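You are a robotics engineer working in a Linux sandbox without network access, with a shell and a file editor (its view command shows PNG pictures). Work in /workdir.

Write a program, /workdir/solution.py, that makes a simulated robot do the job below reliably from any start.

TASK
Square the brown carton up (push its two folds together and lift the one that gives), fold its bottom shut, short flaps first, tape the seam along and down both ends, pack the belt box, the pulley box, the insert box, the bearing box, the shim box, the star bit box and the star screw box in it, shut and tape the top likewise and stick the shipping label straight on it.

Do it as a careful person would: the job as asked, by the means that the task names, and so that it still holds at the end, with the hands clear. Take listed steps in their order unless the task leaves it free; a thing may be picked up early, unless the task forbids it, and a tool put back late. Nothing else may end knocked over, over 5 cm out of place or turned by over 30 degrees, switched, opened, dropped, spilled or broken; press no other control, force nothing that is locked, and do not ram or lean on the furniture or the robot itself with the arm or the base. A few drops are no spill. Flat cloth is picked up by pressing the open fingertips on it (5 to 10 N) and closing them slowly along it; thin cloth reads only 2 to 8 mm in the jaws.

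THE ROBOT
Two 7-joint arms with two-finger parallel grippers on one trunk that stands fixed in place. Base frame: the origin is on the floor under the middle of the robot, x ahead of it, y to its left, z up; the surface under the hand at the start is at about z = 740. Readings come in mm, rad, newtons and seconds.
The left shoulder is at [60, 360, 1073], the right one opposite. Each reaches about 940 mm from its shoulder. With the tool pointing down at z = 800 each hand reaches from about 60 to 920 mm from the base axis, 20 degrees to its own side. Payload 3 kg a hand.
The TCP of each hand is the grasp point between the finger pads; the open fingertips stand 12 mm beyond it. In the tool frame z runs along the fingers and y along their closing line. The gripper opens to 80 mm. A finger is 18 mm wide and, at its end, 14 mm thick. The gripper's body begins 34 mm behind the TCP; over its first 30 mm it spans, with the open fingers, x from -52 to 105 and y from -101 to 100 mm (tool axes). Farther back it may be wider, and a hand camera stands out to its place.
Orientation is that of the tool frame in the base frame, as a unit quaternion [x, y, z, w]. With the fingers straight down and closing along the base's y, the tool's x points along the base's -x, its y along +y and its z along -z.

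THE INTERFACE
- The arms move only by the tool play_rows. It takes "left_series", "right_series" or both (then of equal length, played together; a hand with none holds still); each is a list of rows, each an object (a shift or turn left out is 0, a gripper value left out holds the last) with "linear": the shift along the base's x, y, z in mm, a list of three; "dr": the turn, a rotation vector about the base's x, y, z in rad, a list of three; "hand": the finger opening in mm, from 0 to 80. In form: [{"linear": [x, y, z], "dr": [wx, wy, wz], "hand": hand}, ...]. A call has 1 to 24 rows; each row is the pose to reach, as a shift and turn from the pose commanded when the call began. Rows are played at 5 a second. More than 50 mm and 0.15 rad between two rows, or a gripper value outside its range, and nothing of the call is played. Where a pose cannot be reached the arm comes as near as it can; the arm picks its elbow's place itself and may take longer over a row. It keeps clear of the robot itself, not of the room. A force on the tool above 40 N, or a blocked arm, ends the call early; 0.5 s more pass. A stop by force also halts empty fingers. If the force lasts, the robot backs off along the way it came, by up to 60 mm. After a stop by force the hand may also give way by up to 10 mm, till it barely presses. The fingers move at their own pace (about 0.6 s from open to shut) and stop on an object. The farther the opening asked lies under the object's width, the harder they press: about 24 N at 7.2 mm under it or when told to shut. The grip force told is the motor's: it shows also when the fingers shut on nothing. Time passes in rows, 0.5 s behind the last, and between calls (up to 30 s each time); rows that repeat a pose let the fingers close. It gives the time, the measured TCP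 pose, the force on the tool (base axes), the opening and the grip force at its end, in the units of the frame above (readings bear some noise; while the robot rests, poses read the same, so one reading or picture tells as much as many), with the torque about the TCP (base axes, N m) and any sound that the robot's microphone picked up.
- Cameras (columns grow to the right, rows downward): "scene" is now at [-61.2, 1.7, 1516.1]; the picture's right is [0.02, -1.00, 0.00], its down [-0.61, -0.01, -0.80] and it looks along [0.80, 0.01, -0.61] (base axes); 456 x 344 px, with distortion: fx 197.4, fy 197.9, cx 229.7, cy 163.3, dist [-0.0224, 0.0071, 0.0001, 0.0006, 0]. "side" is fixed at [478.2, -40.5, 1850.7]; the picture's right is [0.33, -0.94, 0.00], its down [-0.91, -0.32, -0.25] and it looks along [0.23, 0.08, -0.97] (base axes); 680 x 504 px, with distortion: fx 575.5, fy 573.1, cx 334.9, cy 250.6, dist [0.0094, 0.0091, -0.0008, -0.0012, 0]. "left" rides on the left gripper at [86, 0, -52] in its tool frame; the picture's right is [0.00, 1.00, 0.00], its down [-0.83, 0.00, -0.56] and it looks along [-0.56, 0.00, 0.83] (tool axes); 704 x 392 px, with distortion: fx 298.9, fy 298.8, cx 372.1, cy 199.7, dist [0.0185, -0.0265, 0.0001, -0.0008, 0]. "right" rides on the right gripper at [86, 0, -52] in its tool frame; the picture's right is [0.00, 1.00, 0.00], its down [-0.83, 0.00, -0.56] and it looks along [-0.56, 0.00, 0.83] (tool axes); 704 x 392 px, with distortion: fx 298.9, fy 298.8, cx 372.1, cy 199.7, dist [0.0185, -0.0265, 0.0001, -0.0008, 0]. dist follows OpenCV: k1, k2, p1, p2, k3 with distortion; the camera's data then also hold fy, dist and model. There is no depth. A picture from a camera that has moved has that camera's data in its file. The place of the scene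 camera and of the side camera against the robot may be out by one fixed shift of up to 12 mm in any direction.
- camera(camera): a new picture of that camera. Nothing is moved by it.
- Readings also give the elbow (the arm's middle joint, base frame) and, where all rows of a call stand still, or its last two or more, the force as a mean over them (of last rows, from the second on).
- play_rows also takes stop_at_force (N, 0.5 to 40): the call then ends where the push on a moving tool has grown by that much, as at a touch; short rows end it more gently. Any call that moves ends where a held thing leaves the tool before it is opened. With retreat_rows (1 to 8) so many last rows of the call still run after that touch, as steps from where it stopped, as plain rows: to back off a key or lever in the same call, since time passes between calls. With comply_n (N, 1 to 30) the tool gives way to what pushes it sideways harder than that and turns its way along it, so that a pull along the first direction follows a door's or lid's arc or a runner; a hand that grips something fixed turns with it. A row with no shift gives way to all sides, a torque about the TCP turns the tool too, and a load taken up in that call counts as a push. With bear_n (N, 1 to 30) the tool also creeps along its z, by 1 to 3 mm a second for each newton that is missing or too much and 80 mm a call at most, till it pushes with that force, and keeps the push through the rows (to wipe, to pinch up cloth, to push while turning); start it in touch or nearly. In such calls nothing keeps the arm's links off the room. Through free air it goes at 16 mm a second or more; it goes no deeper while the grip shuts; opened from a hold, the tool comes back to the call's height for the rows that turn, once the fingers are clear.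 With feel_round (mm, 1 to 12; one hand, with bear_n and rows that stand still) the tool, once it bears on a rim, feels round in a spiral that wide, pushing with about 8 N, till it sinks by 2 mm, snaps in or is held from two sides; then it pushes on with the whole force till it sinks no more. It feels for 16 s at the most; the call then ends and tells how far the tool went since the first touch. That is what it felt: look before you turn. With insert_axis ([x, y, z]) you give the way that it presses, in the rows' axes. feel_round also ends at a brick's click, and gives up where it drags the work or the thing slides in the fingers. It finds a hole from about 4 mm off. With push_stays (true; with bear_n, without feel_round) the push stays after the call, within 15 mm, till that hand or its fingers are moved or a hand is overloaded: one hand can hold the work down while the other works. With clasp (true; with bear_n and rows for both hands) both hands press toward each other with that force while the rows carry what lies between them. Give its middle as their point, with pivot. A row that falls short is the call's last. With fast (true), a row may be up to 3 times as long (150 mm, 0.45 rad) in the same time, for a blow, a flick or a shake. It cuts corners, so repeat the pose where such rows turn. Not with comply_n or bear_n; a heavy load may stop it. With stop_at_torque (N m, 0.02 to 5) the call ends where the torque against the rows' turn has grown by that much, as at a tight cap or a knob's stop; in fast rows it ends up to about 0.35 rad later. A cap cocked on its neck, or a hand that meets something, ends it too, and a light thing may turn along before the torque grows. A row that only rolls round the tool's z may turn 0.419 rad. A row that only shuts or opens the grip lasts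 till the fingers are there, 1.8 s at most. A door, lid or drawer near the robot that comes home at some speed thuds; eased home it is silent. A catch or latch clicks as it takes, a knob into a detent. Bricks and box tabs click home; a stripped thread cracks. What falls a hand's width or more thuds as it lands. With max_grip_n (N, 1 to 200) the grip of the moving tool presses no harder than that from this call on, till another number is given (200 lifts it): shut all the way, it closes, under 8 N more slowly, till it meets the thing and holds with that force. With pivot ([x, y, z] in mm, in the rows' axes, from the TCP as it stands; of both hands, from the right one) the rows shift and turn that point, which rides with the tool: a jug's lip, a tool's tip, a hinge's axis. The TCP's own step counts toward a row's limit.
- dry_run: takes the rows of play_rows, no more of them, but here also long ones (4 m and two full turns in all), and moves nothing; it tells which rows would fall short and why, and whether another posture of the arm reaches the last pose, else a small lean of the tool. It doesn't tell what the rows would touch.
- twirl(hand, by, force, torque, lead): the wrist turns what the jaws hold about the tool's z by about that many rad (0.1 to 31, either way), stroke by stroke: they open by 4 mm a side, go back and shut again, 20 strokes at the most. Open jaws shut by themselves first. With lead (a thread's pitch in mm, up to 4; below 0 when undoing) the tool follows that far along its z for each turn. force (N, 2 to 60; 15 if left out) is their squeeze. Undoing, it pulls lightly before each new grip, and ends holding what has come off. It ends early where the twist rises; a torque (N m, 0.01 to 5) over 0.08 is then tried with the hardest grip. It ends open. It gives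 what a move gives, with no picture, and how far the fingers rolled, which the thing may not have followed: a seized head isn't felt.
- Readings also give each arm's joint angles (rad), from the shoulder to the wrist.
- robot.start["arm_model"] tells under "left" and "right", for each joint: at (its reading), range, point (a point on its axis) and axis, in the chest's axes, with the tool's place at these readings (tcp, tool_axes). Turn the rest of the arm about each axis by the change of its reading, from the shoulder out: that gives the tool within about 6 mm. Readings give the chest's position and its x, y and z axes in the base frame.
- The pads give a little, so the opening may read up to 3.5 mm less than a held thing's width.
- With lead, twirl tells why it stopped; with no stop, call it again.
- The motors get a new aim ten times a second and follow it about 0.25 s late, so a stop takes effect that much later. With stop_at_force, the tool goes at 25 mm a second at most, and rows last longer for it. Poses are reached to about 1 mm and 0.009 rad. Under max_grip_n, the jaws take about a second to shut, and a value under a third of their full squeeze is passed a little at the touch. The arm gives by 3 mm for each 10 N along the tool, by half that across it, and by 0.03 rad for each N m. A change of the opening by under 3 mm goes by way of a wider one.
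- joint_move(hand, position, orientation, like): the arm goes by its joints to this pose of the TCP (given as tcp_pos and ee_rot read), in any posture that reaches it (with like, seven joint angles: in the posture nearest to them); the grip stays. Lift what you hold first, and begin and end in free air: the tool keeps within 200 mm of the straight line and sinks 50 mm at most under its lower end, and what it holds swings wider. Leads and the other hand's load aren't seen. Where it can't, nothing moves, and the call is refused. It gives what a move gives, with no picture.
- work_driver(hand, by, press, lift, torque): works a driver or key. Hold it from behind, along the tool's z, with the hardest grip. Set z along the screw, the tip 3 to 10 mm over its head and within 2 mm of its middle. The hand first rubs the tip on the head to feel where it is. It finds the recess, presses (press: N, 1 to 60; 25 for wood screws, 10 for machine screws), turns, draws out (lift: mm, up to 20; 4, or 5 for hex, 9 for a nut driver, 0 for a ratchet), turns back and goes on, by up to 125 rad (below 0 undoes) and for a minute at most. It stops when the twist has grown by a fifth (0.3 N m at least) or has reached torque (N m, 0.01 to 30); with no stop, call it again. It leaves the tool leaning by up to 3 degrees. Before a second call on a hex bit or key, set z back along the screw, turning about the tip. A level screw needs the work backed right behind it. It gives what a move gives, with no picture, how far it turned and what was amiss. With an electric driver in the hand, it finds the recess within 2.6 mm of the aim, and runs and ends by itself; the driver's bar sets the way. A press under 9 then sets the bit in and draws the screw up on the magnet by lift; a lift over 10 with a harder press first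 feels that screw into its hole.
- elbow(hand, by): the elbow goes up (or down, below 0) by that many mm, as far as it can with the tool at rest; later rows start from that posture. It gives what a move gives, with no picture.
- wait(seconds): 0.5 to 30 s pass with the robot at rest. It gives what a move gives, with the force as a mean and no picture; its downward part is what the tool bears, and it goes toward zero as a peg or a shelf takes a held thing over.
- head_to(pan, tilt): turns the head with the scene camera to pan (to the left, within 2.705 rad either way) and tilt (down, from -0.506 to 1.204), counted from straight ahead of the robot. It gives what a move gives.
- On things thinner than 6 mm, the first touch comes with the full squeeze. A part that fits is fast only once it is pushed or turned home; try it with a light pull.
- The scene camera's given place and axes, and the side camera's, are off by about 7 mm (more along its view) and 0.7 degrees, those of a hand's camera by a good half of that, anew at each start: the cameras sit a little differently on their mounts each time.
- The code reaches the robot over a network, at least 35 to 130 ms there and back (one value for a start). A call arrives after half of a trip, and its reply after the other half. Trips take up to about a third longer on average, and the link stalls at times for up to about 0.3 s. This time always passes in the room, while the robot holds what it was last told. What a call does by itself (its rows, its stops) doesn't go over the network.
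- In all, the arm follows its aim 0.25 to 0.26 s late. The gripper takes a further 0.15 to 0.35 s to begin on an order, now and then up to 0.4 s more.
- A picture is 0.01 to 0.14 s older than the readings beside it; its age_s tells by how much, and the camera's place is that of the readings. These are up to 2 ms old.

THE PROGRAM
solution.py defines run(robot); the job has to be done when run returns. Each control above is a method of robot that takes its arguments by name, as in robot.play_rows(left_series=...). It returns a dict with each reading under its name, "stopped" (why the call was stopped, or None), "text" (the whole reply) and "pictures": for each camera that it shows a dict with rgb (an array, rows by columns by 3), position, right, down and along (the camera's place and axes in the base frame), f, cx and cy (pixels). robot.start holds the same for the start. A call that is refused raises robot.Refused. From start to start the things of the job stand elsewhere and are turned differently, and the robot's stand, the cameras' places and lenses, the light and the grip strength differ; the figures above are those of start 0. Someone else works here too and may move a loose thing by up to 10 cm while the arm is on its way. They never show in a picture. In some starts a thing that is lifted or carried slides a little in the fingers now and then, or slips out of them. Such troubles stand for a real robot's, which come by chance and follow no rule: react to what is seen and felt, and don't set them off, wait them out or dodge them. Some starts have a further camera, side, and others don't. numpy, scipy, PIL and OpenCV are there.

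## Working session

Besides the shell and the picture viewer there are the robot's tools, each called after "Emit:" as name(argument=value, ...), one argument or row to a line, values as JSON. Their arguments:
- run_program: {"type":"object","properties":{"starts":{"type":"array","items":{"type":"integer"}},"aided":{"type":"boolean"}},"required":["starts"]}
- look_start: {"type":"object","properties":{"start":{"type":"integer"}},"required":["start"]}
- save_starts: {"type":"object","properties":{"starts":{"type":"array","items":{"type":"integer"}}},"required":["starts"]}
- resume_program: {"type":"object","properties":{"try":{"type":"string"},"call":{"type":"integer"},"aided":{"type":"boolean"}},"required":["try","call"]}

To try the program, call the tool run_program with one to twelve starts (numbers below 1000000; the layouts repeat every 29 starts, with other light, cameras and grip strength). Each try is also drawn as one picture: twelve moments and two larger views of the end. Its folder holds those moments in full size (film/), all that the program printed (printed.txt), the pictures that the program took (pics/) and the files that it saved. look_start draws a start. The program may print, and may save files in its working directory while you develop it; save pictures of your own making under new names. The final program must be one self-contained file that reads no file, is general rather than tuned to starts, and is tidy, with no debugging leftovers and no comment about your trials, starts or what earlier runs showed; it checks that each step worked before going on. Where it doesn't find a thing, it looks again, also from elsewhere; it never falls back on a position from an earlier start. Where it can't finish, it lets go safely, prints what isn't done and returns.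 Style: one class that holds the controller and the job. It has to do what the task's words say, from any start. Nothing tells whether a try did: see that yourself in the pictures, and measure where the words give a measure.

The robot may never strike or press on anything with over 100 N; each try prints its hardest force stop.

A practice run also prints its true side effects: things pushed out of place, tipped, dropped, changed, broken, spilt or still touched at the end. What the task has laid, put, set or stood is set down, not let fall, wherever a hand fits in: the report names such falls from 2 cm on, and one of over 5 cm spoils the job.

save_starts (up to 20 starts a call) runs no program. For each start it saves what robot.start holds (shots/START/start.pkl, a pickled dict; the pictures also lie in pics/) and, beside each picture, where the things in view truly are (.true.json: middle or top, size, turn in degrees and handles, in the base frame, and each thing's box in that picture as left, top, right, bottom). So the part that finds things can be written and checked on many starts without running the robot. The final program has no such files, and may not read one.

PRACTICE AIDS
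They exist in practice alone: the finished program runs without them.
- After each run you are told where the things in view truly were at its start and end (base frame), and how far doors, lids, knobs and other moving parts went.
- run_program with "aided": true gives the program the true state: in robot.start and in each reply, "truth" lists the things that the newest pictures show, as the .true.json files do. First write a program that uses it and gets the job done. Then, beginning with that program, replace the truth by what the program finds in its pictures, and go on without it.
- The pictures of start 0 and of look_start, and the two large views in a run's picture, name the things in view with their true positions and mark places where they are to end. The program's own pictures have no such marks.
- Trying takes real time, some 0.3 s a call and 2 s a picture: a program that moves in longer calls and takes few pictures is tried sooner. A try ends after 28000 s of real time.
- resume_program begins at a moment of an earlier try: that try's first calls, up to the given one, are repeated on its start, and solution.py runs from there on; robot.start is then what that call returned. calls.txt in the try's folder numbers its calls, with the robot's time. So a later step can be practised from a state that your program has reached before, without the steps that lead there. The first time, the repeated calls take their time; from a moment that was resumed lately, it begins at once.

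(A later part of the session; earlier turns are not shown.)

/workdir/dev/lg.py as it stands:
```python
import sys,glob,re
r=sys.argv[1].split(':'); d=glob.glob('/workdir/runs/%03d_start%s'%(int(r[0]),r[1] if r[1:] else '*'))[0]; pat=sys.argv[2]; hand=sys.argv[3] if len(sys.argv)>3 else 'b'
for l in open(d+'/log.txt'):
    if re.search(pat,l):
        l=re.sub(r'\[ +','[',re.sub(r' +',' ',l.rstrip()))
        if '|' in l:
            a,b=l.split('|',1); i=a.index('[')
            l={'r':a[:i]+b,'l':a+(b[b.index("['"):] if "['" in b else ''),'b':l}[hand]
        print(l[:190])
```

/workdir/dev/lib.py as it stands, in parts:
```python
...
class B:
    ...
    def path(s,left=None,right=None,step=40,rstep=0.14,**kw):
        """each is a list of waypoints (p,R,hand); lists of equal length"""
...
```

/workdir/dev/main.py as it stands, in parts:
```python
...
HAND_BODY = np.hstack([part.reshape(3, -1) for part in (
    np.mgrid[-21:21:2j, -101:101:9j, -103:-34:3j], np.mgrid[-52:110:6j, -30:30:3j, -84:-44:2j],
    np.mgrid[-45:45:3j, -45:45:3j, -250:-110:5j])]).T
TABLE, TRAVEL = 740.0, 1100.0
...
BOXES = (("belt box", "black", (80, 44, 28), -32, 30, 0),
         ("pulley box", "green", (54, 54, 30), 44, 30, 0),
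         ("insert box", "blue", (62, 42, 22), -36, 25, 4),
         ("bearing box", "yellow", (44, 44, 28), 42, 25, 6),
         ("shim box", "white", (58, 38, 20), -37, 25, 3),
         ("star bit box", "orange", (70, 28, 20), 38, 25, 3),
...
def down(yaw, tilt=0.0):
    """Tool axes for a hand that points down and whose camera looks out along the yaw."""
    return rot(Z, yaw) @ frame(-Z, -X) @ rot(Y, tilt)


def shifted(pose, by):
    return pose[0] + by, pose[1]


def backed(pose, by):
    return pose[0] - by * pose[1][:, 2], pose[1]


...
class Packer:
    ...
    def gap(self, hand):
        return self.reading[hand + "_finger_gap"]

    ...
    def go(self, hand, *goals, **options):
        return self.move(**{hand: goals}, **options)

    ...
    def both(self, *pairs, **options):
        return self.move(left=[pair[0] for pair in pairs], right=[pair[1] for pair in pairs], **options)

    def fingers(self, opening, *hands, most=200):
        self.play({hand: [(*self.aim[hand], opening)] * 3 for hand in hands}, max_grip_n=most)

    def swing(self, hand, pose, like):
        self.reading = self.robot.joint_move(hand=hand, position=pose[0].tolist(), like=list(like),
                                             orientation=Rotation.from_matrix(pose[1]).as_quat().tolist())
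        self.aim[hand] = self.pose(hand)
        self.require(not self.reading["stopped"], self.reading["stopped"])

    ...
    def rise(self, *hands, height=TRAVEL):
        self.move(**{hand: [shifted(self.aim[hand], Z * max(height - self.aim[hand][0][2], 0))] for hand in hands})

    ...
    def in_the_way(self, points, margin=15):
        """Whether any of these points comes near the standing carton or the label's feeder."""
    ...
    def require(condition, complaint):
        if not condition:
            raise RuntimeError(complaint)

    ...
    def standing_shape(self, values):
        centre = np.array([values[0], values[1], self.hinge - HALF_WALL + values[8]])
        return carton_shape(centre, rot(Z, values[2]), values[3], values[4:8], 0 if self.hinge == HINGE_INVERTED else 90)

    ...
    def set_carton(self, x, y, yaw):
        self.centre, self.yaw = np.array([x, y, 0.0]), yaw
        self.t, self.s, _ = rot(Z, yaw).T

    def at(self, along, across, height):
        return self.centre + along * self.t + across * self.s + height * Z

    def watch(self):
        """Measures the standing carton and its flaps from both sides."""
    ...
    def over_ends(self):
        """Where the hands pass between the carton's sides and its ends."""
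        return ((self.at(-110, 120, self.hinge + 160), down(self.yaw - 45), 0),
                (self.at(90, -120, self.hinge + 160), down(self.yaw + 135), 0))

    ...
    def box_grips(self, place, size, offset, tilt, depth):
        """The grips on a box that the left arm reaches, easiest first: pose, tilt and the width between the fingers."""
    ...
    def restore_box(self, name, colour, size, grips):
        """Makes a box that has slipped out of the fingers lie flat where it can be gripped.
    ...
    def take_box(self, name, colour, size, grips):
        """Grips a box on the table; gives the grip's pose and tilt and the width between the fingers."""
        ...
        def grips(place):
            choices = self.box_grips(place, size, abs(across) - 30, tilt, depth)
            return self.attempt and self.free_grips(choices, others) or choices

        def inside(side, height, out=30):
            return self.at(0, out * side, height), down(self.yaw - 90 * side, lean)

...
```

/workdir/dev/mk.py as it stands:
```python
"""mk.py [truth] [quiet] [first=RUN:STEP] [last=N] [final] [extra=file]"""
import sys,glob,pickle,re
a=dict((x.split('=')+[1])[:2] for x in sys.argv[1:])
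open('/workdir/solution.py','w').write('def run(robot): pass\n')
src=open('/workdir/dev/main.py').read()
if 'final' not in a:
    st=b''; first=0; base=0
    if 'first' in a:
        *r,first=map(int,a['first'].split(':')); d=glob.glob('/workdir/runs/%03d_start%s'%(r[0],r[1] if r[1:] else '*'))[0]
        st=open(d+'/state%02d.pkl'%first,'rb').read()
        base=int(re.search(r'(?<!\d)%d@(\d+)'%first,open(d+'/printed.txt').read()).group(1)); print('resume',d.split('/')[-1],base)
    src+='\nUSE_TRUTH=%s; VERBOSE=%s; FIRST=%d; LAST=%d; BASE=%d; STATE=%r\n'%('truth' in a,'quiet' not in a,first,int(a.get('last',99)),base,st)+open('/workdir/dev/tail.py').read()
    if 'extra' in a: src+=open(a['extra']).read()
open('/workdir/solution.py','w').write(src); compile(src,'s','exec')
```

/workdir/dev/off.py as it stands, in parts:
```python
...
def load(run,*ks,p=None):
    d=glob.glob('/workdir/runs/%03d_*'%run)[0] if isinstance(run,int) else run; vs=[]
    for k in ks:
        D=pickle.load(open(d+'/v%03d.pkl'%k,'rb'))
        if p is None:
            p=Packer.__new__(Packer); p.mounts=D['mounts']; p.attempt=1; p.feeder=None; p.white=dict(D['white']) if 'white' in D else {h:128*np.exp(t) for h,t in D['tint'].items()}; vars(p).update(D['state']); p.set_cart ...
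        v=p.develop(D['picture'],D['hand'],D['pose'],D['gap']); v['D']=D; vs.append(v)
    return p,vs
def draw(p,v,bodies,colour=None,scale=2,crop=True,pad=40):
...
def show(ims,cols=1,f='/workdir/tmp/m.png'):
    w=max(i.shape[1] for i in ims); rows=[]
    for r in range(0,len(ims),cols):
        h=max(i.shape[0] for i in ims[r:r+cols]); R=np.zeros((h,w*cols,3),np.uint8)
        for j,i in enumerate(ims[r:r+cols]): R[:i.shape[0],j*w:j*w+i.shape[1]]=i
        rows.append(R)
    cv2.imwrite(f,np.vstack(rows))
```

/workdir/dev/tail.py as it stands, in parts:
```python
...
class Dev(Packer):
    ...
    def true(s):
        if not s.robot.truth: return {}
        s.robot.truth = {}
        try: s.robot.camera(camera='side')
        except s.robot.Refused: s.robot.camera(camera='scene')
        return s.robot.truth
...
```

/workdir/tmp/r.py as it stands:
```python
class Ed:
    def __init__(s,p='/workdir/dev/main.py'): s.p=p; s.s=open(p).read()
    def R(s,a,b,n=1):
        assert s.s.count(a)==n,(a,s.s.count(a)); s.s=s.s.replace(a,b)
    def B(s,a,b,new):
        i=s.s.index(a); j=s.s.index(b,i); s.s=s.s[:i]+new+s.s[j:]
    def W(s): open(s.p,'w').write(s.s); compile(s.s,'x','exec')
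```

```bash
cd /workdir; cat > tmp/e.py <<'E'
from r import Ed
e=Ed()
e.R('''        if way:
            self.go(*hands, *way, step=25)
''','''        if way:
            self.rise(*hands, height=way[0][0][2])
            self.go(*hands, *way, step=25)
''')
e.R('''    def spread_long_flaps(self, limit, seconds):''','''    def turn_elbow_out(self):
        """With its elbow out, the right arm reaches the far flap past the left wrist."""
        self.swing("right", self.aim["right"], (-0.6, 0.3, 1.05, 1.85, -0.3, 1.15, -0.8))

    def spread_long_flaps(self, limit, seconds):''')
e.R('''        self.both(self.over_ends(), [shifted(pose, 50 * Z) for pose in start])''','''        self.turn_elbow_out()
        self.both(self.over_ends(), [shifted(pose, 50 * Z) for pose in start])''')
e.R('''        self.both(self.over_ends(), (backed(near, 90)''','''        self.turn_elbow_out()
        self.both(self.over_ends(), (backed(near, 90)''')
e.R('''            if -215 < yaw < (80 if self.attempt else 30) and width <= 72:
                choices.append(min(ways, key=lambda way: way[0]))
''','''            way = min(ways, key=lambda way: way[0])
            body = way[1][0] + HAND_BODY @ way[1][1].T
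            crowded = any(self.in_the_way(body + height * Z) for height in (0, 30, 60, 90))
            if -215 < yaw < (80 if self.attempt else 30) and width <= 72 and not crowded:
                choices.append(way)
''')
e.R('''"""The grips on a box that the left arm reaches, easiest first: pose, tilt and the width between the fingers."""''',
    '''"""The grips on a box that keep the hand off the carton, easiest first: pose, tilt and the width between the fingers."""''')
e.R('''            choices = grips(place)
            return choices[self.attempt % len(choices)]
''','''            choices = grips(place)
            if not choices:
                self.dropped.add("left")
                raise RuntimeError("the %s lies too near the carton" % name)
            return choices[self.attempt % len(choices)]
''')
e.B('''        if self.attempt:
            self.watch()
        self.go("right", (np.array([560.0, -400''','''    # ----- label -----''','''        if self.attempt:
            self.watch()
        self.go("right", (np.array([560.0, -400, TRAVEL]), down(40)))
        others = []
        if "left" in self.dropped or self.attempt > 1:
            others = self.restore_box(name, colour, size, grips)
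            self.dropped.discard("left")
            if others is None:
                return
        grip, lean, width = self.take_box(name, colour, size, grips)
        first, over_base = int(np.sign(across)), grip[0][2] - TABLE
        aside = shifted(grip, 55 * Z + max(300 - (grip[0] - self.centre) @ self.s, 0) * self.s)
        beside = self.at(-60, 300, aside[0][2]), inside(first, 0)[1]
        self.go("left", shifted(grip, 55 * Z), aside, ((aside[0] + beside[0]) / 2, down(-90 if first > 0 else -30, lean)), beside,
                inside(first, 950, 240 * first))
        for side in (first, -first):
            expected = self.stacks[side] + over_base
            self.go("left", inside(side, 950), inside(side, max(900, expected + 15)))
            if self.go("left", inside(side, expected + 15), touch=3):
                self.require(self.attempt, "the %s met something on its way down" % name)
            else:
                self.require(self.go("left", inside(side, TABLE + over_base - 8), step=3, touch=2), "the %s found nothing to stand on" % name)
            self.require(abs(self.gap("left") - width + 1) < 4, "the %s slipped out of the fingers" % name)
            top = self.aim["left"][0][2] - over_base + size[2]
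            if top < self.face:
                self.fingers(min(width + 16, 80), "left")
                self.stacks[side], self.held = top, None
            self.go("left", inside(side, 980), (np.array([630.0, 150, 990]), down(-30, lean)))
            if not self.held:
                return
        raise RuntimeError("the carton has no room for the " + name)

''')
e.W()
E
PYTHONPATH=tmp python3 tmp/e.py; cat > tmp/a.py <<'E'
import sys,json; sys.path.insert(0,'/workdir/dev')
from off import *
p,vs=load('runs/106_start89',44); p.attempt=0
import os
for st in range(6):
    T={}
    for f in glob.glob('shots/%d/pics/*.true.json'%st):
        j=json.load(open(f)); T.update({t['name']:t for t in (j if isinstance(j,list) else j.get('things',j.get('truth')))})
    for c in ((668,-5,-10),(655,-15,-17)):
        p.set_carton(*c)
        print(st,[len(p.box_grips(np.r_[T[b[0]]['centre'][:2],T[b[0]]['yaw']],b[2],abs(b[3])-30,b[4],b[5])) for b in BOXES if b[0] in T],[round((np.r_[T[b[0]]['centre'][:2],0]-p.centre)@p.s) for b in BOXES if b[0] in T])
p.set_carton(667.8,-11.1,-11.7); b=BOXES[0]
for y in (216,230,245,260,275): print(y,[len(p.box_grips(np.array([694.4,y,yaw]),b[2],abs(b[3])-30,b[4],b[5])) for yaw in (90,100,110,130,160,180)])
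E
python3 tmp/a.py
```

```text
0 [1, 2, 3, 3, 1, 2, 3] [327, 348, 314, 412, 303, 489, 419]
0 [1, 2, 3, 3, 1, 2, 3] [336, 368, 314, 406, 333, 504, 426]
1 [1, 2, 2, 3, 1, 2, 3] [323, 352, 272, 432, 372, 452, 471]
1 [1, 2, 2, 3, 1, 2, 3] [334, 373, 272, 424, 405, 472, 477]
2 [1, 2, 3, 3, 1, 2, 3] [320, 329, 287, 408, 325, 452, 473]
2 [1, 2, 3, 3, 1, 2, 3] [328, 350, 287, 406, 358, 473, 479]
3 [1, 2, 3, 3, 2, 2, 3] [344, 352, 309, 453, 463, 436, 430]
3 [1, 2, 3, 3, 2, 2, 3] [355, 372, 309, 451, 490, 454, 439]
4 [1, 1, 1, 3, 2, 1, 3] [303, 289, 271, 441, 373, 473, 470]
4 [1, 1, 1, 3, 2, 1, 3] [309, 311, 266, 439, 402, 495, 475]
5 [1, 2, 3, 3, 1, 2, 3] [327, 333, 308, 409, 377, 437, 428]
5 [1, 2, 3, 3, 1, 2, 3] [336, 353, 307, 407, 407, 455, 436]
216 [0, 0, 0, 0, 0, 0]
230 [0, 0, 0, 0, 0, 0]
245 [0, 0, 0, 0, 0, 0]
260 [0, 0, 0, 0, 2, 2]
275 [0, 0, 0, 1, 2, 2]
```

```bash
cd /workdir; sed -i 's/crowded = any(self.in_the_way(body + height \* Z) for height in (0, 30, 60, 90))/crowded = any(self.in_the_way(body + height * Z, 10) for height in (0, 30, 60, 90))/' dev/main.py; python3 dev/mk.py quiet first=106:89:7
```

```text
resume 106_start89 250
```

Emit:
resume_program(
  try="106_start89",
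  call=250,
)

```text
start 89: the program ran to its end; ended at 1260 s after 413 calls; force stops 0; side effects: none; picture: runs/110_start89/film.png
truly, at the start (base frame, mm): brown carton middle [670.0, 127.0, 742.0], turned -70.0 degrees; belt box middle [698.0, 315.0, 754.0], turned -72.0 degrees; brown carton inside top [628.0, 112.0, 823.0], turned -70.0 degrees; pulley box middle [810.0, 304.0, 755.0], turned -91.0 degrees; insert box middle [621.0, 295.0, 751.0], turned -93.0 degrees; bearing box middle [638.0, 415.0, 754.0], turned -118.0 degrees; shim box middle [900.0, 284.0, 750.0], turned -105.0 degrees; star bit box middle [835.0, 425.0, 750.0], turned -76.0 degrees; star screw box middle [724.0, 465.0, 751.0], turned -68.0 degrees; shipping label middle [885.0, -400.0, 815.0], turned -92.0 degrees; brown carton back bottom flap middle [639.0, -55.0, 751.0], turned to 0.0 degrees (shut 90.0, open 0.0); brown carton back wall middle [725.0, -23.0, 751.0], turned to 178.0 degrees (shut 90.0, open 0.0); red tape gun middle [744.0, -241.0, 769.0], turned 2.0 degrees; brown carton back top flap middle [810.0, 8.0, 751.0], turned to 0.0 degrees (shut 90.0, open 0.0); brown carton left wall middle [660.0, 155.0, 748.0], turned to 2.0 degrees (shut 90.0, open 0.0); brown carton front bottom flap middle [584.0, 96.0, 742.0], turned to 0.0 degrees (shut 90.0, open 0.0)
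truly, at the end (base frame, mm): brown carton middle [647.0, -107.0, 792.0], turned 169.0 degrees; belt box middle [654.0, -54.0, 757.0], turned 78.0 degrees; brown carton inside top [663.0, -27.0, 748.0], turned 169.0 degrees; pulley box middle [671.0, 18.0, 758.0], turned -11.0 degrees; insert box middle [655.0, -63.0, 782.0], turned 79.0 degrees; bearing box middle [669.0, 15.0, 787.0], turned -102.0 degrees; shim box middle [655.0, -63.0, 803.0], turned 164.0 degrees; star bit box middle [669.0, 11.0, 811.0], turned -100.0 degrees; star screw box middle [656.0, -61.0, 824.0], turned 78.0 degrees; shipping label middle [612.0, -57.0, 845.0], turned -102.0 degrees; brown carton back top flap middle [671.0, 13.0, 843.0], turned to 89.9 degrees (shut 90.0, open 0.0); brown carton front top flap middle [655.0, -67.0, 843.0], turned to 90.0 degrees (shut 90.0, open 0.0); brown carton left top flap middle [733.0, -41.0, 839.0], turned to 89.7 degrees (shut 90.0, open 0.0); brown carton back wall middle [679.0, 53.0, 792.0], turned to 90.1 degrees (shut 90.0, open 0.0); brown carton right top flap middle [593.0, -13.0, 839.0], turned to 89.7 degrees (shut 90.0, open 0.0); brown carton left wall middle [773.0, -49.0, 792.0], turned to 89.9 degrees (shut 90.0, open 0.0)
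truly, parts that move: brown carton back bottom flap turns from 90 (shut) to 0 (open) degrees: 0 at the start, -43.2 to 90.3 on the way, 90 at the end; brown carton back wall turns from 90 (shut) to 0 (open) degrees: 178 at the start, 45 to 178 on the way, 90.1 at the end; brown carton back top flap turns from 90 (shut) to 0 (open) degrees: 0 at the start, -87.6 to 90.3 on the way, 89.9 at the end; brown carton left wall turns from 90 (shut) to 0 (open) degrees: 2 at the start, 2 to 135 on the way, 89.9 at the end; brown carton front bottom flap turns from 90 (shut) to 0 (open) degrees: 0 at the start, -43.5 to 90.3 on the way, 90 at the end; brown carton left bottom flap turns from 90 (shut) to 0 (open) degrees: 0 at the start, -6.4 to 96.6 on the way, 89.7 at the end; brown carton left top flap turns from 90 (shut) to 0 (open) degrees: 0 at the start, -36.3 to 95.6 on the way, 89.7 at the end; brown carton front top flap turns from 90 (shut) to 0 (open) degrees: 0 at the start, -89.1 to 90.3 on the way, 90 at the end
7@250 FAIL packing the belt box RuntimeError('the belt box lies too near the carton') [('<lambda>', 1422), ('pack', 1293), ('take_box', 1266), ('home_in', 529), ('<lambda>', 1266)] #262
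again 7@266    box v47 (80, 44, 28) [694.5 217.  110.    0.8] 0 #281
   box v50 (80, 44, 28) [704.8 288.3 110.    0.9] 0 #297
   box v53 (80, 44, 28) [716.5 300.  110.    0.9] 0 #313
8@330 FAIL packing the pulley box RuntimeError('the pulley box met something on its way down') [('<lambda>', 1422), ('pack', 1303)] #344
again 8@351 9@373 10@391 11@408   #423 pack:1297 ['left hand out of reach, approached as far as the arm can: row 22 (row 22: the arm is stretched; short by 2.0 mm and 0.07 rad)']
FAIL packing the shim box RuntimeError('the shim box met something on its way down') [('<lambda>', 1422), ('pack', 1303)] #426
again 11@434   #451 pack:1297 ['left hand out of reach, approached as far as the arm can: row 24 (row 24: the arm is stretched; short by 1.0 mm and 0.07 rad)']
12@457 13@474 14@492 15@509 16@529 17@607 The carton is packed, taped and labelled.
100@663
```

```bash
cd /workdir; python3 dev/lg.py 110 '.' l | sed -n '/== 7/,/== 12/p' | grep -v "look:\|box v\|park:\|withdraw" | cut -c1-120
```

```text
== 7 packing the belt box
251 pack:1286 t506 [699.2 139.3 1070.3] F[0.3 -0.7 -0.8] g79.8 
252 seek:509 t508 [742.9 342.2 1030.9] F[-0.2 -1. 0.5] g79.8 
255 home_in:529 t511 [697.7 316.3 900.2] F[0. 0.1 -0.6] g79.8 
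256 seek:509 t513 [698.6 314.9 831.1] F[-0.5 -0.9 -0.3] g79.8 
259 seek:509 t515 [697.5 313.3 901. ] F[0. 0.3 -1.4] g79.8 
262 home_in:533 t518 [697.4 313.7 903. ] F[0.2 -0.1 0.7] g79.8 
== again
== 7 packing the belt box
267 watch:781 t530 [698.5 139.7 1069.3] F[-1. -0.1 0.6] g79.8 
 stand v44 [666.7 -11.5 -11.7] [-51.9 -19.6 -51.7 -51.6] m0.64
272 pack:1286 t534 [699. 140.4 1068.7] F[-0.3 0.5 -0.6] g79.8 
273 survey:519 t536 [739.7 341.7 1031.9] F[-0.3 -0.6 0.8] g79.8 
276 survey:519 t540 [619.9 249.8 1030. ] F[0. -0.5 0.2] g79.8 
279 survey:519 t544 [660.3 380.2 950.4] F[0.2 -0.1 -0.4] g79.8 
282 shove:345 t551 [694.6 217.9 830.1] F[0.2 -0.5 0.9] g0.0 
283 shove:346 t554 [695.3 218. 780.2] F[0.7 0. -0.3] g0.0 
284 press:304 t556 [695.3 217.9 780.2] F[-0.2 0.1 0.3] g0.0 
285 press:308 t556 [695.3 217.9 780.2] F[0.9 0.4 2.1] g0.0 
286 press:304 t558 [695.3 217.9 780.2] F[0.9 0.4 3.3] g0.0 
287 shove:350 t562 [705.3 301.3 780. ] F[-0.3 -1.3 4.9] g0.0 
288 shove:351 t564 [707.5 300.3 1028.5] F[-1.3 0.1 -0.8] g0.0 
289 survey:519 t565 [739.6 338.8 1030.6] F[-0.2 -0.8 1.3] g79.9 
292 survey:519 t569 [617.9 247.9 1031.1] F[-0.2 -0.1 0.2] g79.9 
295 survey:519 t573 [659.7 377.3 950.5] F[0.1 0.2 0.8] g79.9 
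298 shove:345 t580 [704.2 286.5 832.1] F[-0.7 0.4 -1.4] g0.1 
299 shove:346 t583 [704.1 285.7 780.2] F[0.3 0.6 0. ] g0.1 
300 press:304 t584 [704.1 285.7 780.2] F[-0.1 -0.2 0.1] g0.1 
301 press:308 t585 [704.3 285.8 780.2] F[-2.6 -0.1 5.8] g0.1 
302 press:304 t586 [704.3 285.8 780.2] F[-2.4 0.2 6.1] g0.1 
303 shove:350 t588 [716.6 298. 780.4] F[-0.2 -0.1 4.5] g0.1 
304 shove:351 t590 [716. 298.9 1026. ] F[0.3 -0.4 0.1] g0.1 
305 survey:519 t591 [739.9 340.7 1030.1] F[-0.7 -0.1 0. ] g79.5 
308 survey:519 t595 [621.7 250.5 1028.8] F[0.1 0.6 -0.1] g79.5 
311 survey:519 t600 [660. 382.9 950.1] F[0.9 -0.6 0.3] g79.5 
314 seek:509 t605 [739.7 341. 1031.2] F[0. 0.9 0.5] g79.5 
317 home_in:529 t608 [717.2 299.1 898.1] F[0.5 0.1 0.6] g79.5 
318 seek:509 t610 [717.1 298.2 828.3] F[0.8 0. 0. ] g79.5 
321 take_box:1268 t612 [715.7 297.9 799.7] F[0.8 0.4 1. ] g59.8 
322 reach:285 t614 [715.2 297.7 767. ] F[-0.5 -0.6 0. ] g59.8 
323 take_box:1270 t616 [715.1 297.6 767.1] F[-0.1 -0. 0.1] g43.7 
324 pack:1297 t622 [680.3 278.8 853.2] F[0.9 0.3 -0.8] g43.7 
325 pack:1297 t623 [715.3 224.7 949.3] F[-0.4 0.9 -1. ] g43.7 
326 pack:1301 t626 [660.5 -41.5 898.4] F[-0.4 0.8 -1.5] g43.7 
327 pack:1302 t631 [661.9 -39.6 786.9] F[-0.5 -0.8 0.2] g43.7 
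328 pack:1305 t633 [660.9 -40. 770.7] F[1.2 -0.5 0.3] g43.7 
329 pack:1309 t634 [660.9 -40. 770.7] F[-0.1 0.1 -0.1] g60.3 
330 pack:1311 t639 [629.6 150. 989.2] F[-0.4 0.5 -0.1] g60.3 
== 8 packing the pulley box
331 pack:1286 t640 [629.6 149.8 989.3] F[-0.4 -0.2 -0.1] g60.3 
332 seek:509 t642 [739.7 341.8 1029. ] F[-0.3 1.1 0.1] g80.1 
335 home_in:529 t645 [808.8 289.4 898.3] F[0.3 -0.5 -0.2] g80.1 
336 seek:509 t646 [809.2 289.9 828.8] F[0.6 -0.4 0. ] g80.1 
339 take_box:1268 t649 [808.3 290.1 800.4] F[0.7 0.4 0.4] g70.2 
340 reach:285 t650 [808.5 290.4 768.8] F[0.5 -0.5 -1.1] g70.2 
341 take_box:1270 t652 [808.4 290.3 768.8] F[-0.1 0.6 0.1] g53.5 
342 pack:1297 t655 [713.5 223.6 946.7] F[0. 0.4 -0.9] g53.5 
343 pack:1301 t657 [671.8 18.2 900.2] F[-0.5 0.4 -0.4] g53.5 
344 pack:1302 t659 [671.9 17.4 871.9] F[-0.1 0. 0.6] g53.5 
345 put_back:364 t660 [673.3 17.9 948.2] F[-0.5 -0.2 -2.3] g53.5 
346 put_back:365 t666 [808.5 289.9 788.8] F[-0.4 0.2 -1. ] g53.5 
347 put_back:366 t668 [809.2 290.2 769. ] F[0.7 0.3 0.9] g53.5 
348 put_back:367 t669 [809.2 290.2 769. ] F[0. -0.2 0.1] g78.4 
349 put_back:370 t672 [807. 289.8 1099.4] F[0. 0.5 0.4] g78.4 
== again
== 8 packing the pulley box
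352 watch:781 t678 [698.9 139.5 1068.8] F[0.5 -0.2 0.5] g78.4 
 stand v59 [664.7 -26.7 -11.2] [-52.5 -18. -51.1 -52.2] m0.61
357 pack:1286 t684 [698.8 139.4 1069.3] F[0.5 0.5 0.9] g78.4 
358 seek:509 t685 [739.7 339.2 1031.7] F[0.1 -0.4 0.4] g78.4 
361 home_in:529 t690 [794.8 303.8 900.6] F[0.4 -0.8 -1.2] g78.4 
362 seek:509 t691 [793.5 304.7 831.7] F[0.1 0.5 -0.1] g78.4 
365 take_box:1268 t694 [794.8 305.4 802.5] F[-0.2 -1.1 -0.4] g69.5 
366 reach:285 t696 [794.4 304.7 769.9] F[-0.6 1. -0.4] g69.5 
367 take_box:1270 t697 [794.5 304.9 770.1] F[-0.2 0.3 -0.1] g53.4 
368 pack:1297 t702 [712.3 209.8 952.5] F[-0.6 0.1 -1.3] g53.4 
369 pack:1301 t704 [670.9 1.5 901.5] F[-0.1 0.1 -0.4] g53.4 
370 pack:1302 t709 [671.4 1.5 790. ] F[0.3 -0.1 -1.1] g53.4 
371 pack:1305 t711 [670.3 2.9 773.7] F[1.1 0.7 0.6] g53.4 
372 pack:1309 t713 [670.3 3. 773.6] F[0.1 -0.1 0.1] g70.6 
373 pack:1311 t717 [631.4 149.8 990. ] F[-0.2 0.3 -0.3] g70.6 
== 9 packing the insert box
374 pack:1286 t718 [631.5 149.7 989.5] F[0.1 0. 0.1] g70.6 
375 seek:509 t721 [741. 339.6 1029.5] F[-0.3 -0.5 -0.2] g79.8 
378 home_in:529 t724 [621.6 285.4 889.2] F[-0.1 -0.4 0.1] g79.8 
379 seek:509 t725 [621. 286.2 817.7] F[-0.1 -1.2 0.5] g79.8 
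382 take_box:1268 t727 [619.2 287.1 790.7] F[-0.3 -0.2 -0.9] g58.0 
383 reach:285 t729 [619.9 286.6 759.9] F[0. 0.9 -0.7] g58.0 
384 take_box:1270 t731 [619.8 286.7 759.9] F[-0.2 0.2 0. ] g41.7 
385 pack:1297 t737 [662.6 278.9 813.8] F[0.4 -0.8 0. ] g41.7 
386 pack:1297 t738 [711.8 209.7 950.5] F[-0.1 0.2 -1.2] g41.7 
387 pack:1301 t741 [660.6 -56.4 899.3] F[0.2 -0.5 -1. ] g41.7 
388 pack:1302 t745 [658.9 -55.3 804.1] F[-0.6 0.4 0.1] g41.7 
389 pack:1305 t747 [659.7 -55.9 791.5] F[-0.1 0.1 -0.1] g41.7 
390 pack:1309 t749 [658.7 -56. 791.6] F[0. 0. 0.2] g57.7 
391 pack:1311 t753 [629.3 148.2 990.1] F[-0.4 -0.5 0.1] g57.7 
== 10 packing the bearing box
392 pack:1286 t754 [629.6 148. 989.8] F[0.2 0. -0.1] g57.7 
393 seek:509 t756 [737.4 339.2 1030.8] F[-0.2 1.6 -0.2] g79.6 
396 home_in:529 t759 [631. 404.3 891.1] F[0.2 0.3 0.2] g79.6 
397 seek:509 t760 [631.8 404.3 822.6] F[0. -0.6 -0.3] g79.6 
400 take_box:1268 t763 [628.6 403.9 793.8] F[0.1 0.4 0.3] g59.8 
401 reach:285 t765 [629.6 404.5 762. ] F[-1.2 0.3 -1. ] g59.8 
402 take_box:1270 t767 [629.6 404.3 762.1] F[0.1 -0.2 0. ] g43.7 
403 pack:1297 t770 [710.6 206.4 950.3] F[0.9 0. -1.4] g43.7 
404 pack:1301 t772 [672. 1.9 900.4] F[0.3 0. -0.6] g43.7 
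405 pack:1302 t776 [670.9 -0.3 811.1] F[-0.5 -0.9 -1.2] g43.7 
406 pack:1305 t778 [669.1 1.8 795.3] F[1.3 -1. -0.7] g43.7 
407 pack:1309 t780 [669.1 1.8 795.3] F[-0.3 -0.1 0.2] g59.8 
408 pack:1311 t784 [630.8 151.9 989.8] F[0. 0.4 -0.5] g59.8 
== 11 packing the shim box
409 pack:1286 t784 [630.9 151.5 989.6] F[0.4 -0.2 -0.3] g59.8 
410 seek:509 t787 [741.6 341.2 1028.5] F[0.3 1. -0.7] g79.7 
413 home_in:529 t793 [891.5 284.9 889.3] F[0.4 -0.3 -0.4] g79.7 
414 seek:509 t794 [891.3 285.8 819.9] F[-0.6 -0.7 -0.4] g79.7 
417 seek:509 t796 [892. 285.9 888.1] F[0.6 0.3 -0.9] g79.7 
420 take_box:1268 t801 [894. 288.5 791.4] F[-0.1 0. 1.2] g73.8 
421 reach:285 t802 [893.8 288. 760.1] F[0.6 0.5 -0.2] g73.8 
422 take_box:1270 t804 [893.8 288. 760.1] F[-0.1 0.2 -0.2] g57.4 
423 pack:1297 t809 [791.9 284.7 814.8] F[0.8 0.4 -0.7] g57.4 ['left hand out of reach, approached as far as the arm can:
424 pack:1297 t814 [726.1 209.9 951.5] F[0.5 0.2 -1.2] g57.4 
425 pack:1301 t816 [674. -55.5 899.5] F[1.1 0.6 -0.5] g57.4 
426 pack:1302 t820 [675.1 -56.4 829.6] F[-1.1 0.6 -0.4] g57.4 
427 put_back:364 t821 [673.1 -56.4 951.7] F[0. 0. -0.4] g57.4 
428 put_back:365 t827 [768. 294.9 913.5] F[-0.6 0. 0.2] g57.4 
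429 put_back:365 t830 [890.1 287.7 780.1] F[-0.6 0.4 -0.2] g57.4 
430 put_back:366 t832 [889.9 287.4 760.5] F[-0.1 -0.7 0.5] g57.4 
431 put_back:367 t834 [889.8 287.3 760.4] F[-0. 0. 0.1] g80.0 
432 put_back:370 t836 [889.6 286.5 1098.7] F[1.6 -0.4 0.1] g80.0 
== again
== 11 packing the shim box
435 watch:781 t844 [694.4 125.7 1068.2] F[0.9 -0.3 0. ] g80.0 
 stand v70 [665.4 -27. -11.3] [-52.9 -17.2 -51.4 -52. ] m0.65
440 pack:1286 t848 [694.1 125.9 1068.5] F[0.8 -0.4 0.8] g80.0 
441 seek:509 t850 [739.5 339.9 1032.7] F[0.1 0.2 -0.4] g80.0 
444 home_in:529 t855 [889.1 286.9 889.9] F[0.2 -0.9 -0.5] g80.0 
445 seek:509 t856 [888.7 285.8 818.6] F[0.3 0.1 -0.5] g80.0 
448 take_box:1268 t859 [888.6 287.6 791.1] F[0.4 0. 0.1] g74.0 
449 reach:285 t861 [888.4 287.8 759.8] F[0. 0.2 -0.7] g74.0 
450 take_box:1270 t863 [888.2 288.2 759.5] F[-0.1 0.1 0. ] g57.3 
451 pack:1297 t868 [778.4 284.3 814.9] F[-0.2 -0.8 -0.7] g57.3 ['left hand out of reach, approached as far as the arm ca
452 pack:1297 t872 [710.8 207.1 948.6] F[-0.5 -0.3 -0.7] g57.3 
453 pack:1301 t875 [660.4 -55.5 901. ] F[-0.2 0.9 0.3] g57.3 
454 pack:1302 t878 [659.7 -53. 828.5] F[0.2 0.1 0.3] g57.3 
455 pack:1305 t880 [660.2 -55.3 811.9] F[-0.3 -1. 0.4] g57.3 
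456 pack:1309 t882 [660.1 -55.4 811.9] F[0. 0.3 -0.3] g74.2 
457 pack:1311 t887 [630.1 149.2 989.5] F[-0.5 0.2 -0.4] g74.2 
== 12 packing the star bit box
```

```bash
cd /workdir; grep -h "out of reach" runs/10[0-9]_*/log.txt runs/09[0-9]_*/log.txt runs/110*/log.txt | sed -E "s/^[0-9]+ ([a-z_]+):[0-9]+ .*\['(heard[^']*', ')?(left|right) hand out of reach, approached as far as the arm can: (row [0-9, ]+)\(row [0-9]+: ([^;]*);.*/\1 \3 \5/" | sort | uniq -c | sort -rn | cut -c1-150 | head -30; cat > tmp/a.py <<'E'
import sys,re; sys.path.insert(0,'/workdir/dev')
from off import *
ims=[]
d=glob.glob('runs/110_*')[0]
for k in range(45,58):
    p,vs=load(d,k); b=p.standing_shape(np.r_[p.centre[:2],p.yaw,90,p.flaps,0])
    im=draw(p,vs[0],b,scale=1,crop=False); cv2.putText(im,'v%d'%(k),(5,20),0,0.7,(0,0,255),2)
    if k in (45,46,48,49,51,52,54,55): ims.append(im)
show(ims,2)
E
python3 tmp/a.py
```

```text
     12 fold_short_flaps left the arm would meet the other arm
      6 withdraw left the arm would meet the other arm
      5 pack left the arm is stretched
      4 fold_short_flaps right the arm is stretched
      3 withdraw right the arm is stretched
      3 shove left the arm is stretched
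      1 survey right joint 7 at its end (1 is at the shoulder)
      1 dangle_gun right joint 7 at its end (1 is at the shoulder)
      1 84 lay_label:1099 t107 [666.2 -64.  766.2] F[-1.  -0.   3.1] g0.0 | [568.9 -47.2 798. ] F[ 0.9 -1.4  7.1] g16.2 Tz-0.04 ["right hand out of re
```

View /workdir/tmp/m.png

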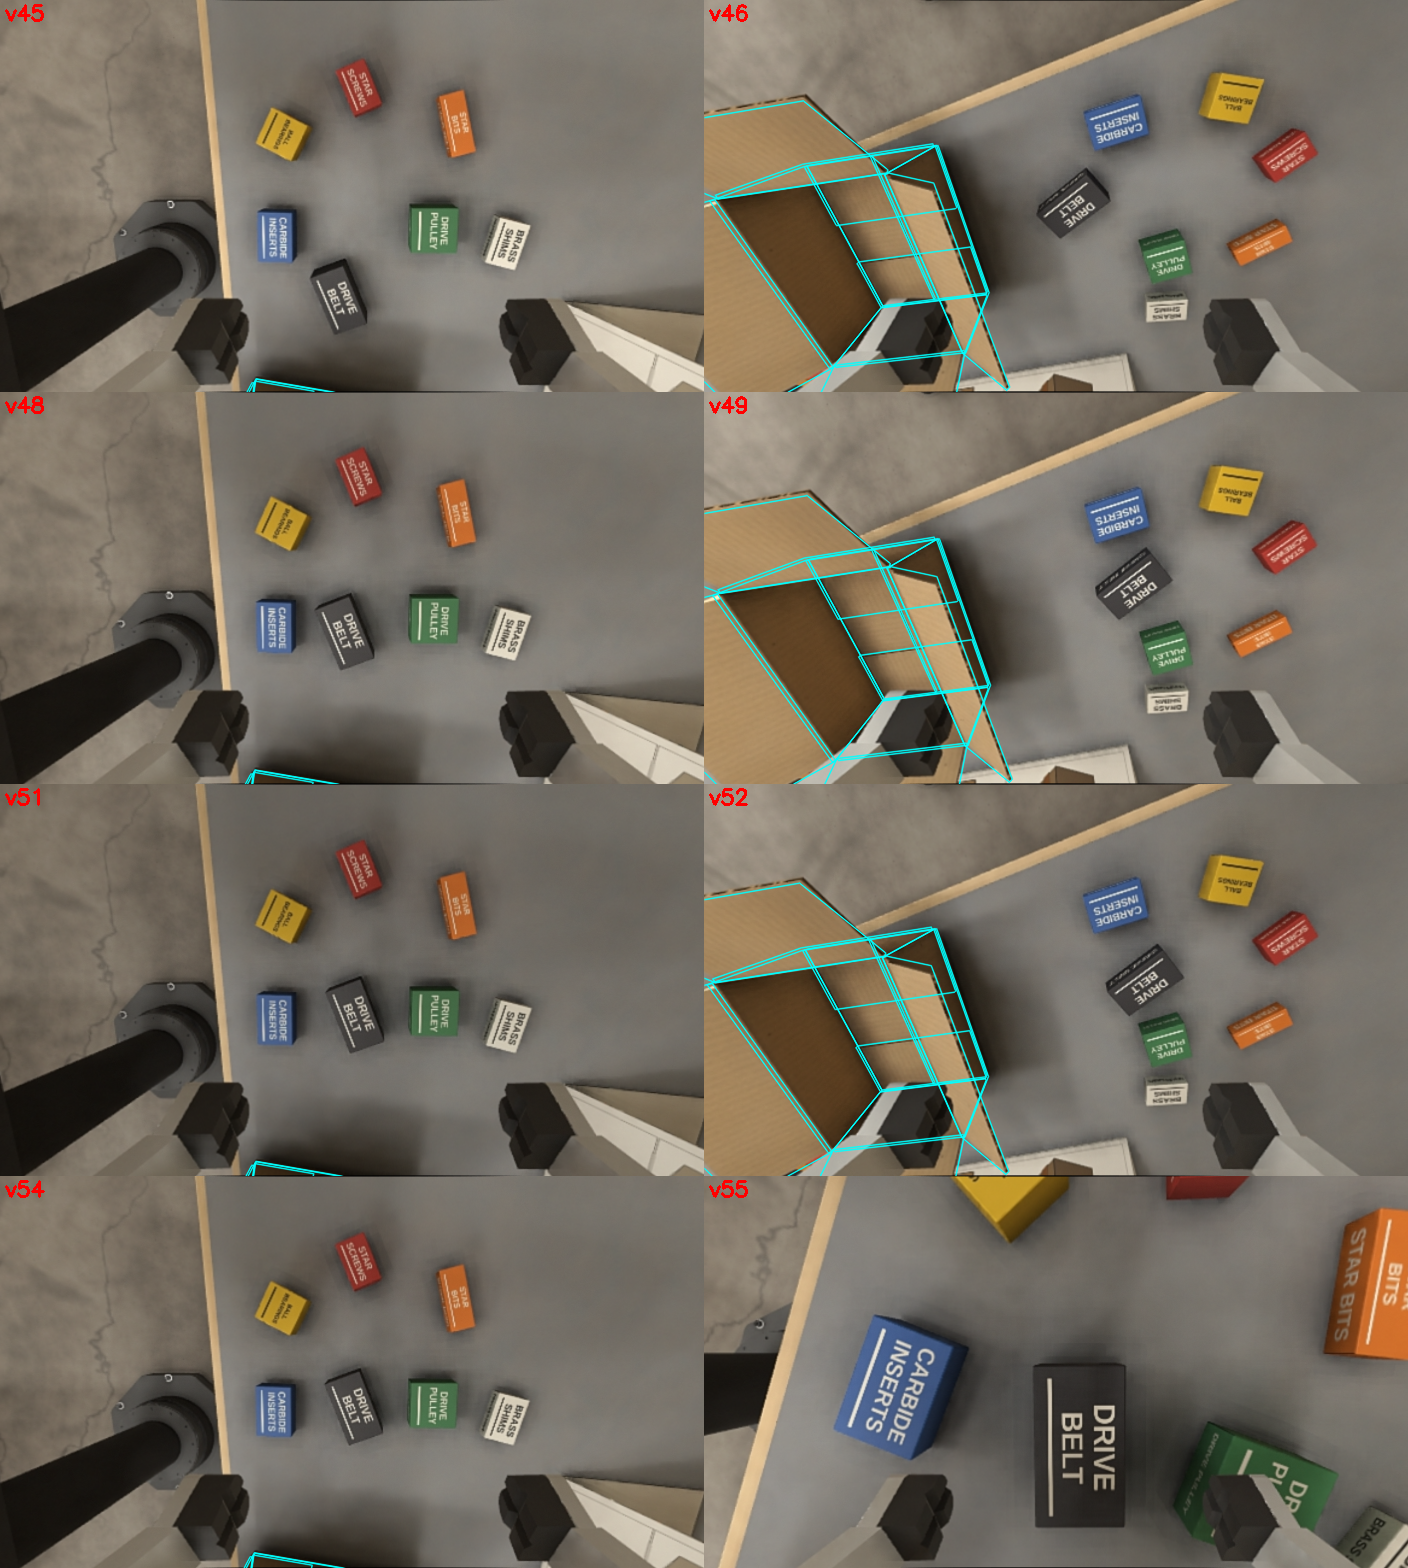

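```bash
cd /workdir; cat > tmp/a.py <<'E'
import sys,re; sys.path.insert(0,'/workdir/dev')
from off import *
ims=[]
d=glob.glob('runs/110_*')[0]
for k in (54,56,60):
    p,vs=load(d,k); b=p.standing_shape(np.r_[p.centre[:2],p.yaw,90,p.flaps,0])
    im=draw(p,vs[0],b,scale=2,crop=False)[-130:,430:1030]; im=cv2.convertScaleAbs(im,alpha=1.8); cv2.putText(im,'v%d'%(k),(5,20),0,0.7,(0,0,255),2); ims.append(im)
show(ims,3)
E
python3 tmp/a.py; grep -E "^(31[7-9]|32[0-9]|330|38[2-9]|39[01]) " runs/110*/joints.txt | cut -d'|' -f1
```

```text
317 home_in:529 0.53 0.74 -0.41 1.50 -0.18 1.22 -0.96 e[ 309.  252. 1255.] 
318 seek:509 0.50 0.85 -0.38 1.49 -0.17 1.12 -0.93 e[ 329.  250. 1222.] 
319 look:381 0.50 0.85 -0.38 1.49 -0.17 1.12 -0.93 e[ 328.  248. 1224.] 
321 take_box:1268 0.49 0.90 -0.37 1.49 -0.17 1.08 -0.91 e[ 334.  248. 1209.] 
322 reach:285 0.48 0.96 -0.36 1.47 -0.16 1.04 -0.90 e[ 343.  243. 1189.] 
323 take_box:1270 0.48 0.96 -0.36 1.47 -0.16 1.04 -0.90 e[ 344.  246. 1193.] 
324 pack:1297 0.44 0.66 -0.49 1.78 0.93 1.11 0.79 e[ 305.  289. 1280.] 
325 pack:1297 0.48 0.60 -0.49 1.62 0.84 1.23 1.01 e[ 290.  286. 1294.] 
326 pack:1301 0.78 0.71 -0.35 1.56 0.94 0.96 1.29 e[ 270.  192. 1259.] 
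327 pack:1302 0.74 0.92 -0.29 1.50 1.05 0.86 1.17 e[ 298.  176. 1202.] 
328 pack:1305 0.73 0.95 -0.28 1.48 1.06 0.84 1.16 e[ 306.  174. 1191.] 
329 pack:1309 0.73 0.95 -0.28 1.48 1.06 0.84 1.16 e[ 306.  174. 1191.] 
330 pack:1311 0.62 0.63 -0.33 1.36 0.09 1.69 -0.24 e[ 278.  235. 1284.] 
382 take_box:1268 0.86 0.69 -0.64 2.09 -0.06 0.59 -1.25 e[ 263.  199. 1274.] 
383 reach:285 0.82 0.76 -0.59 2.06 -0.04 0.55 -1.24 e[ 279.  193. 1252.] 
384 take_box:1270 0.82 0.76 -0.59 2.06 -0.04 0.55 -1.24 e[ 279.  193. 1252.] 
385 pack:1297 0.68 0.80 -0.73 1.81 1.06 1.15 0.62 e[ 302.  235. 1250.] 
386 pack:1297 0.77 0.68 -0.81 1.63 0.97 1.28 1.00 e[ 277.  234. 1283.] 
387 pack:1301 1.02 0.82 -0.65 1.50 1.06 1.06 1.34 e[ 248.  151. 1238.] 
388 pack:1302 0.98 0.97 -0.58 1.47 1.16 0.96 1.25 e[ 268.  138. 1192.] 
389 pack:1305 0.96 1.00 -0.56 1.45 1.17 0.95 1.24 e[ 269.  136. 1186.] 
390 pack:1309 0.96 0.99 -0.56 1.46 1.17 0.94 1.24 e[ 267.  138. 1189.] 
391 pack:1311 0.84 0.62 -0.61 1.47 0.23 1.59 -0.33 e[ 254.  212. 1290.] 
```

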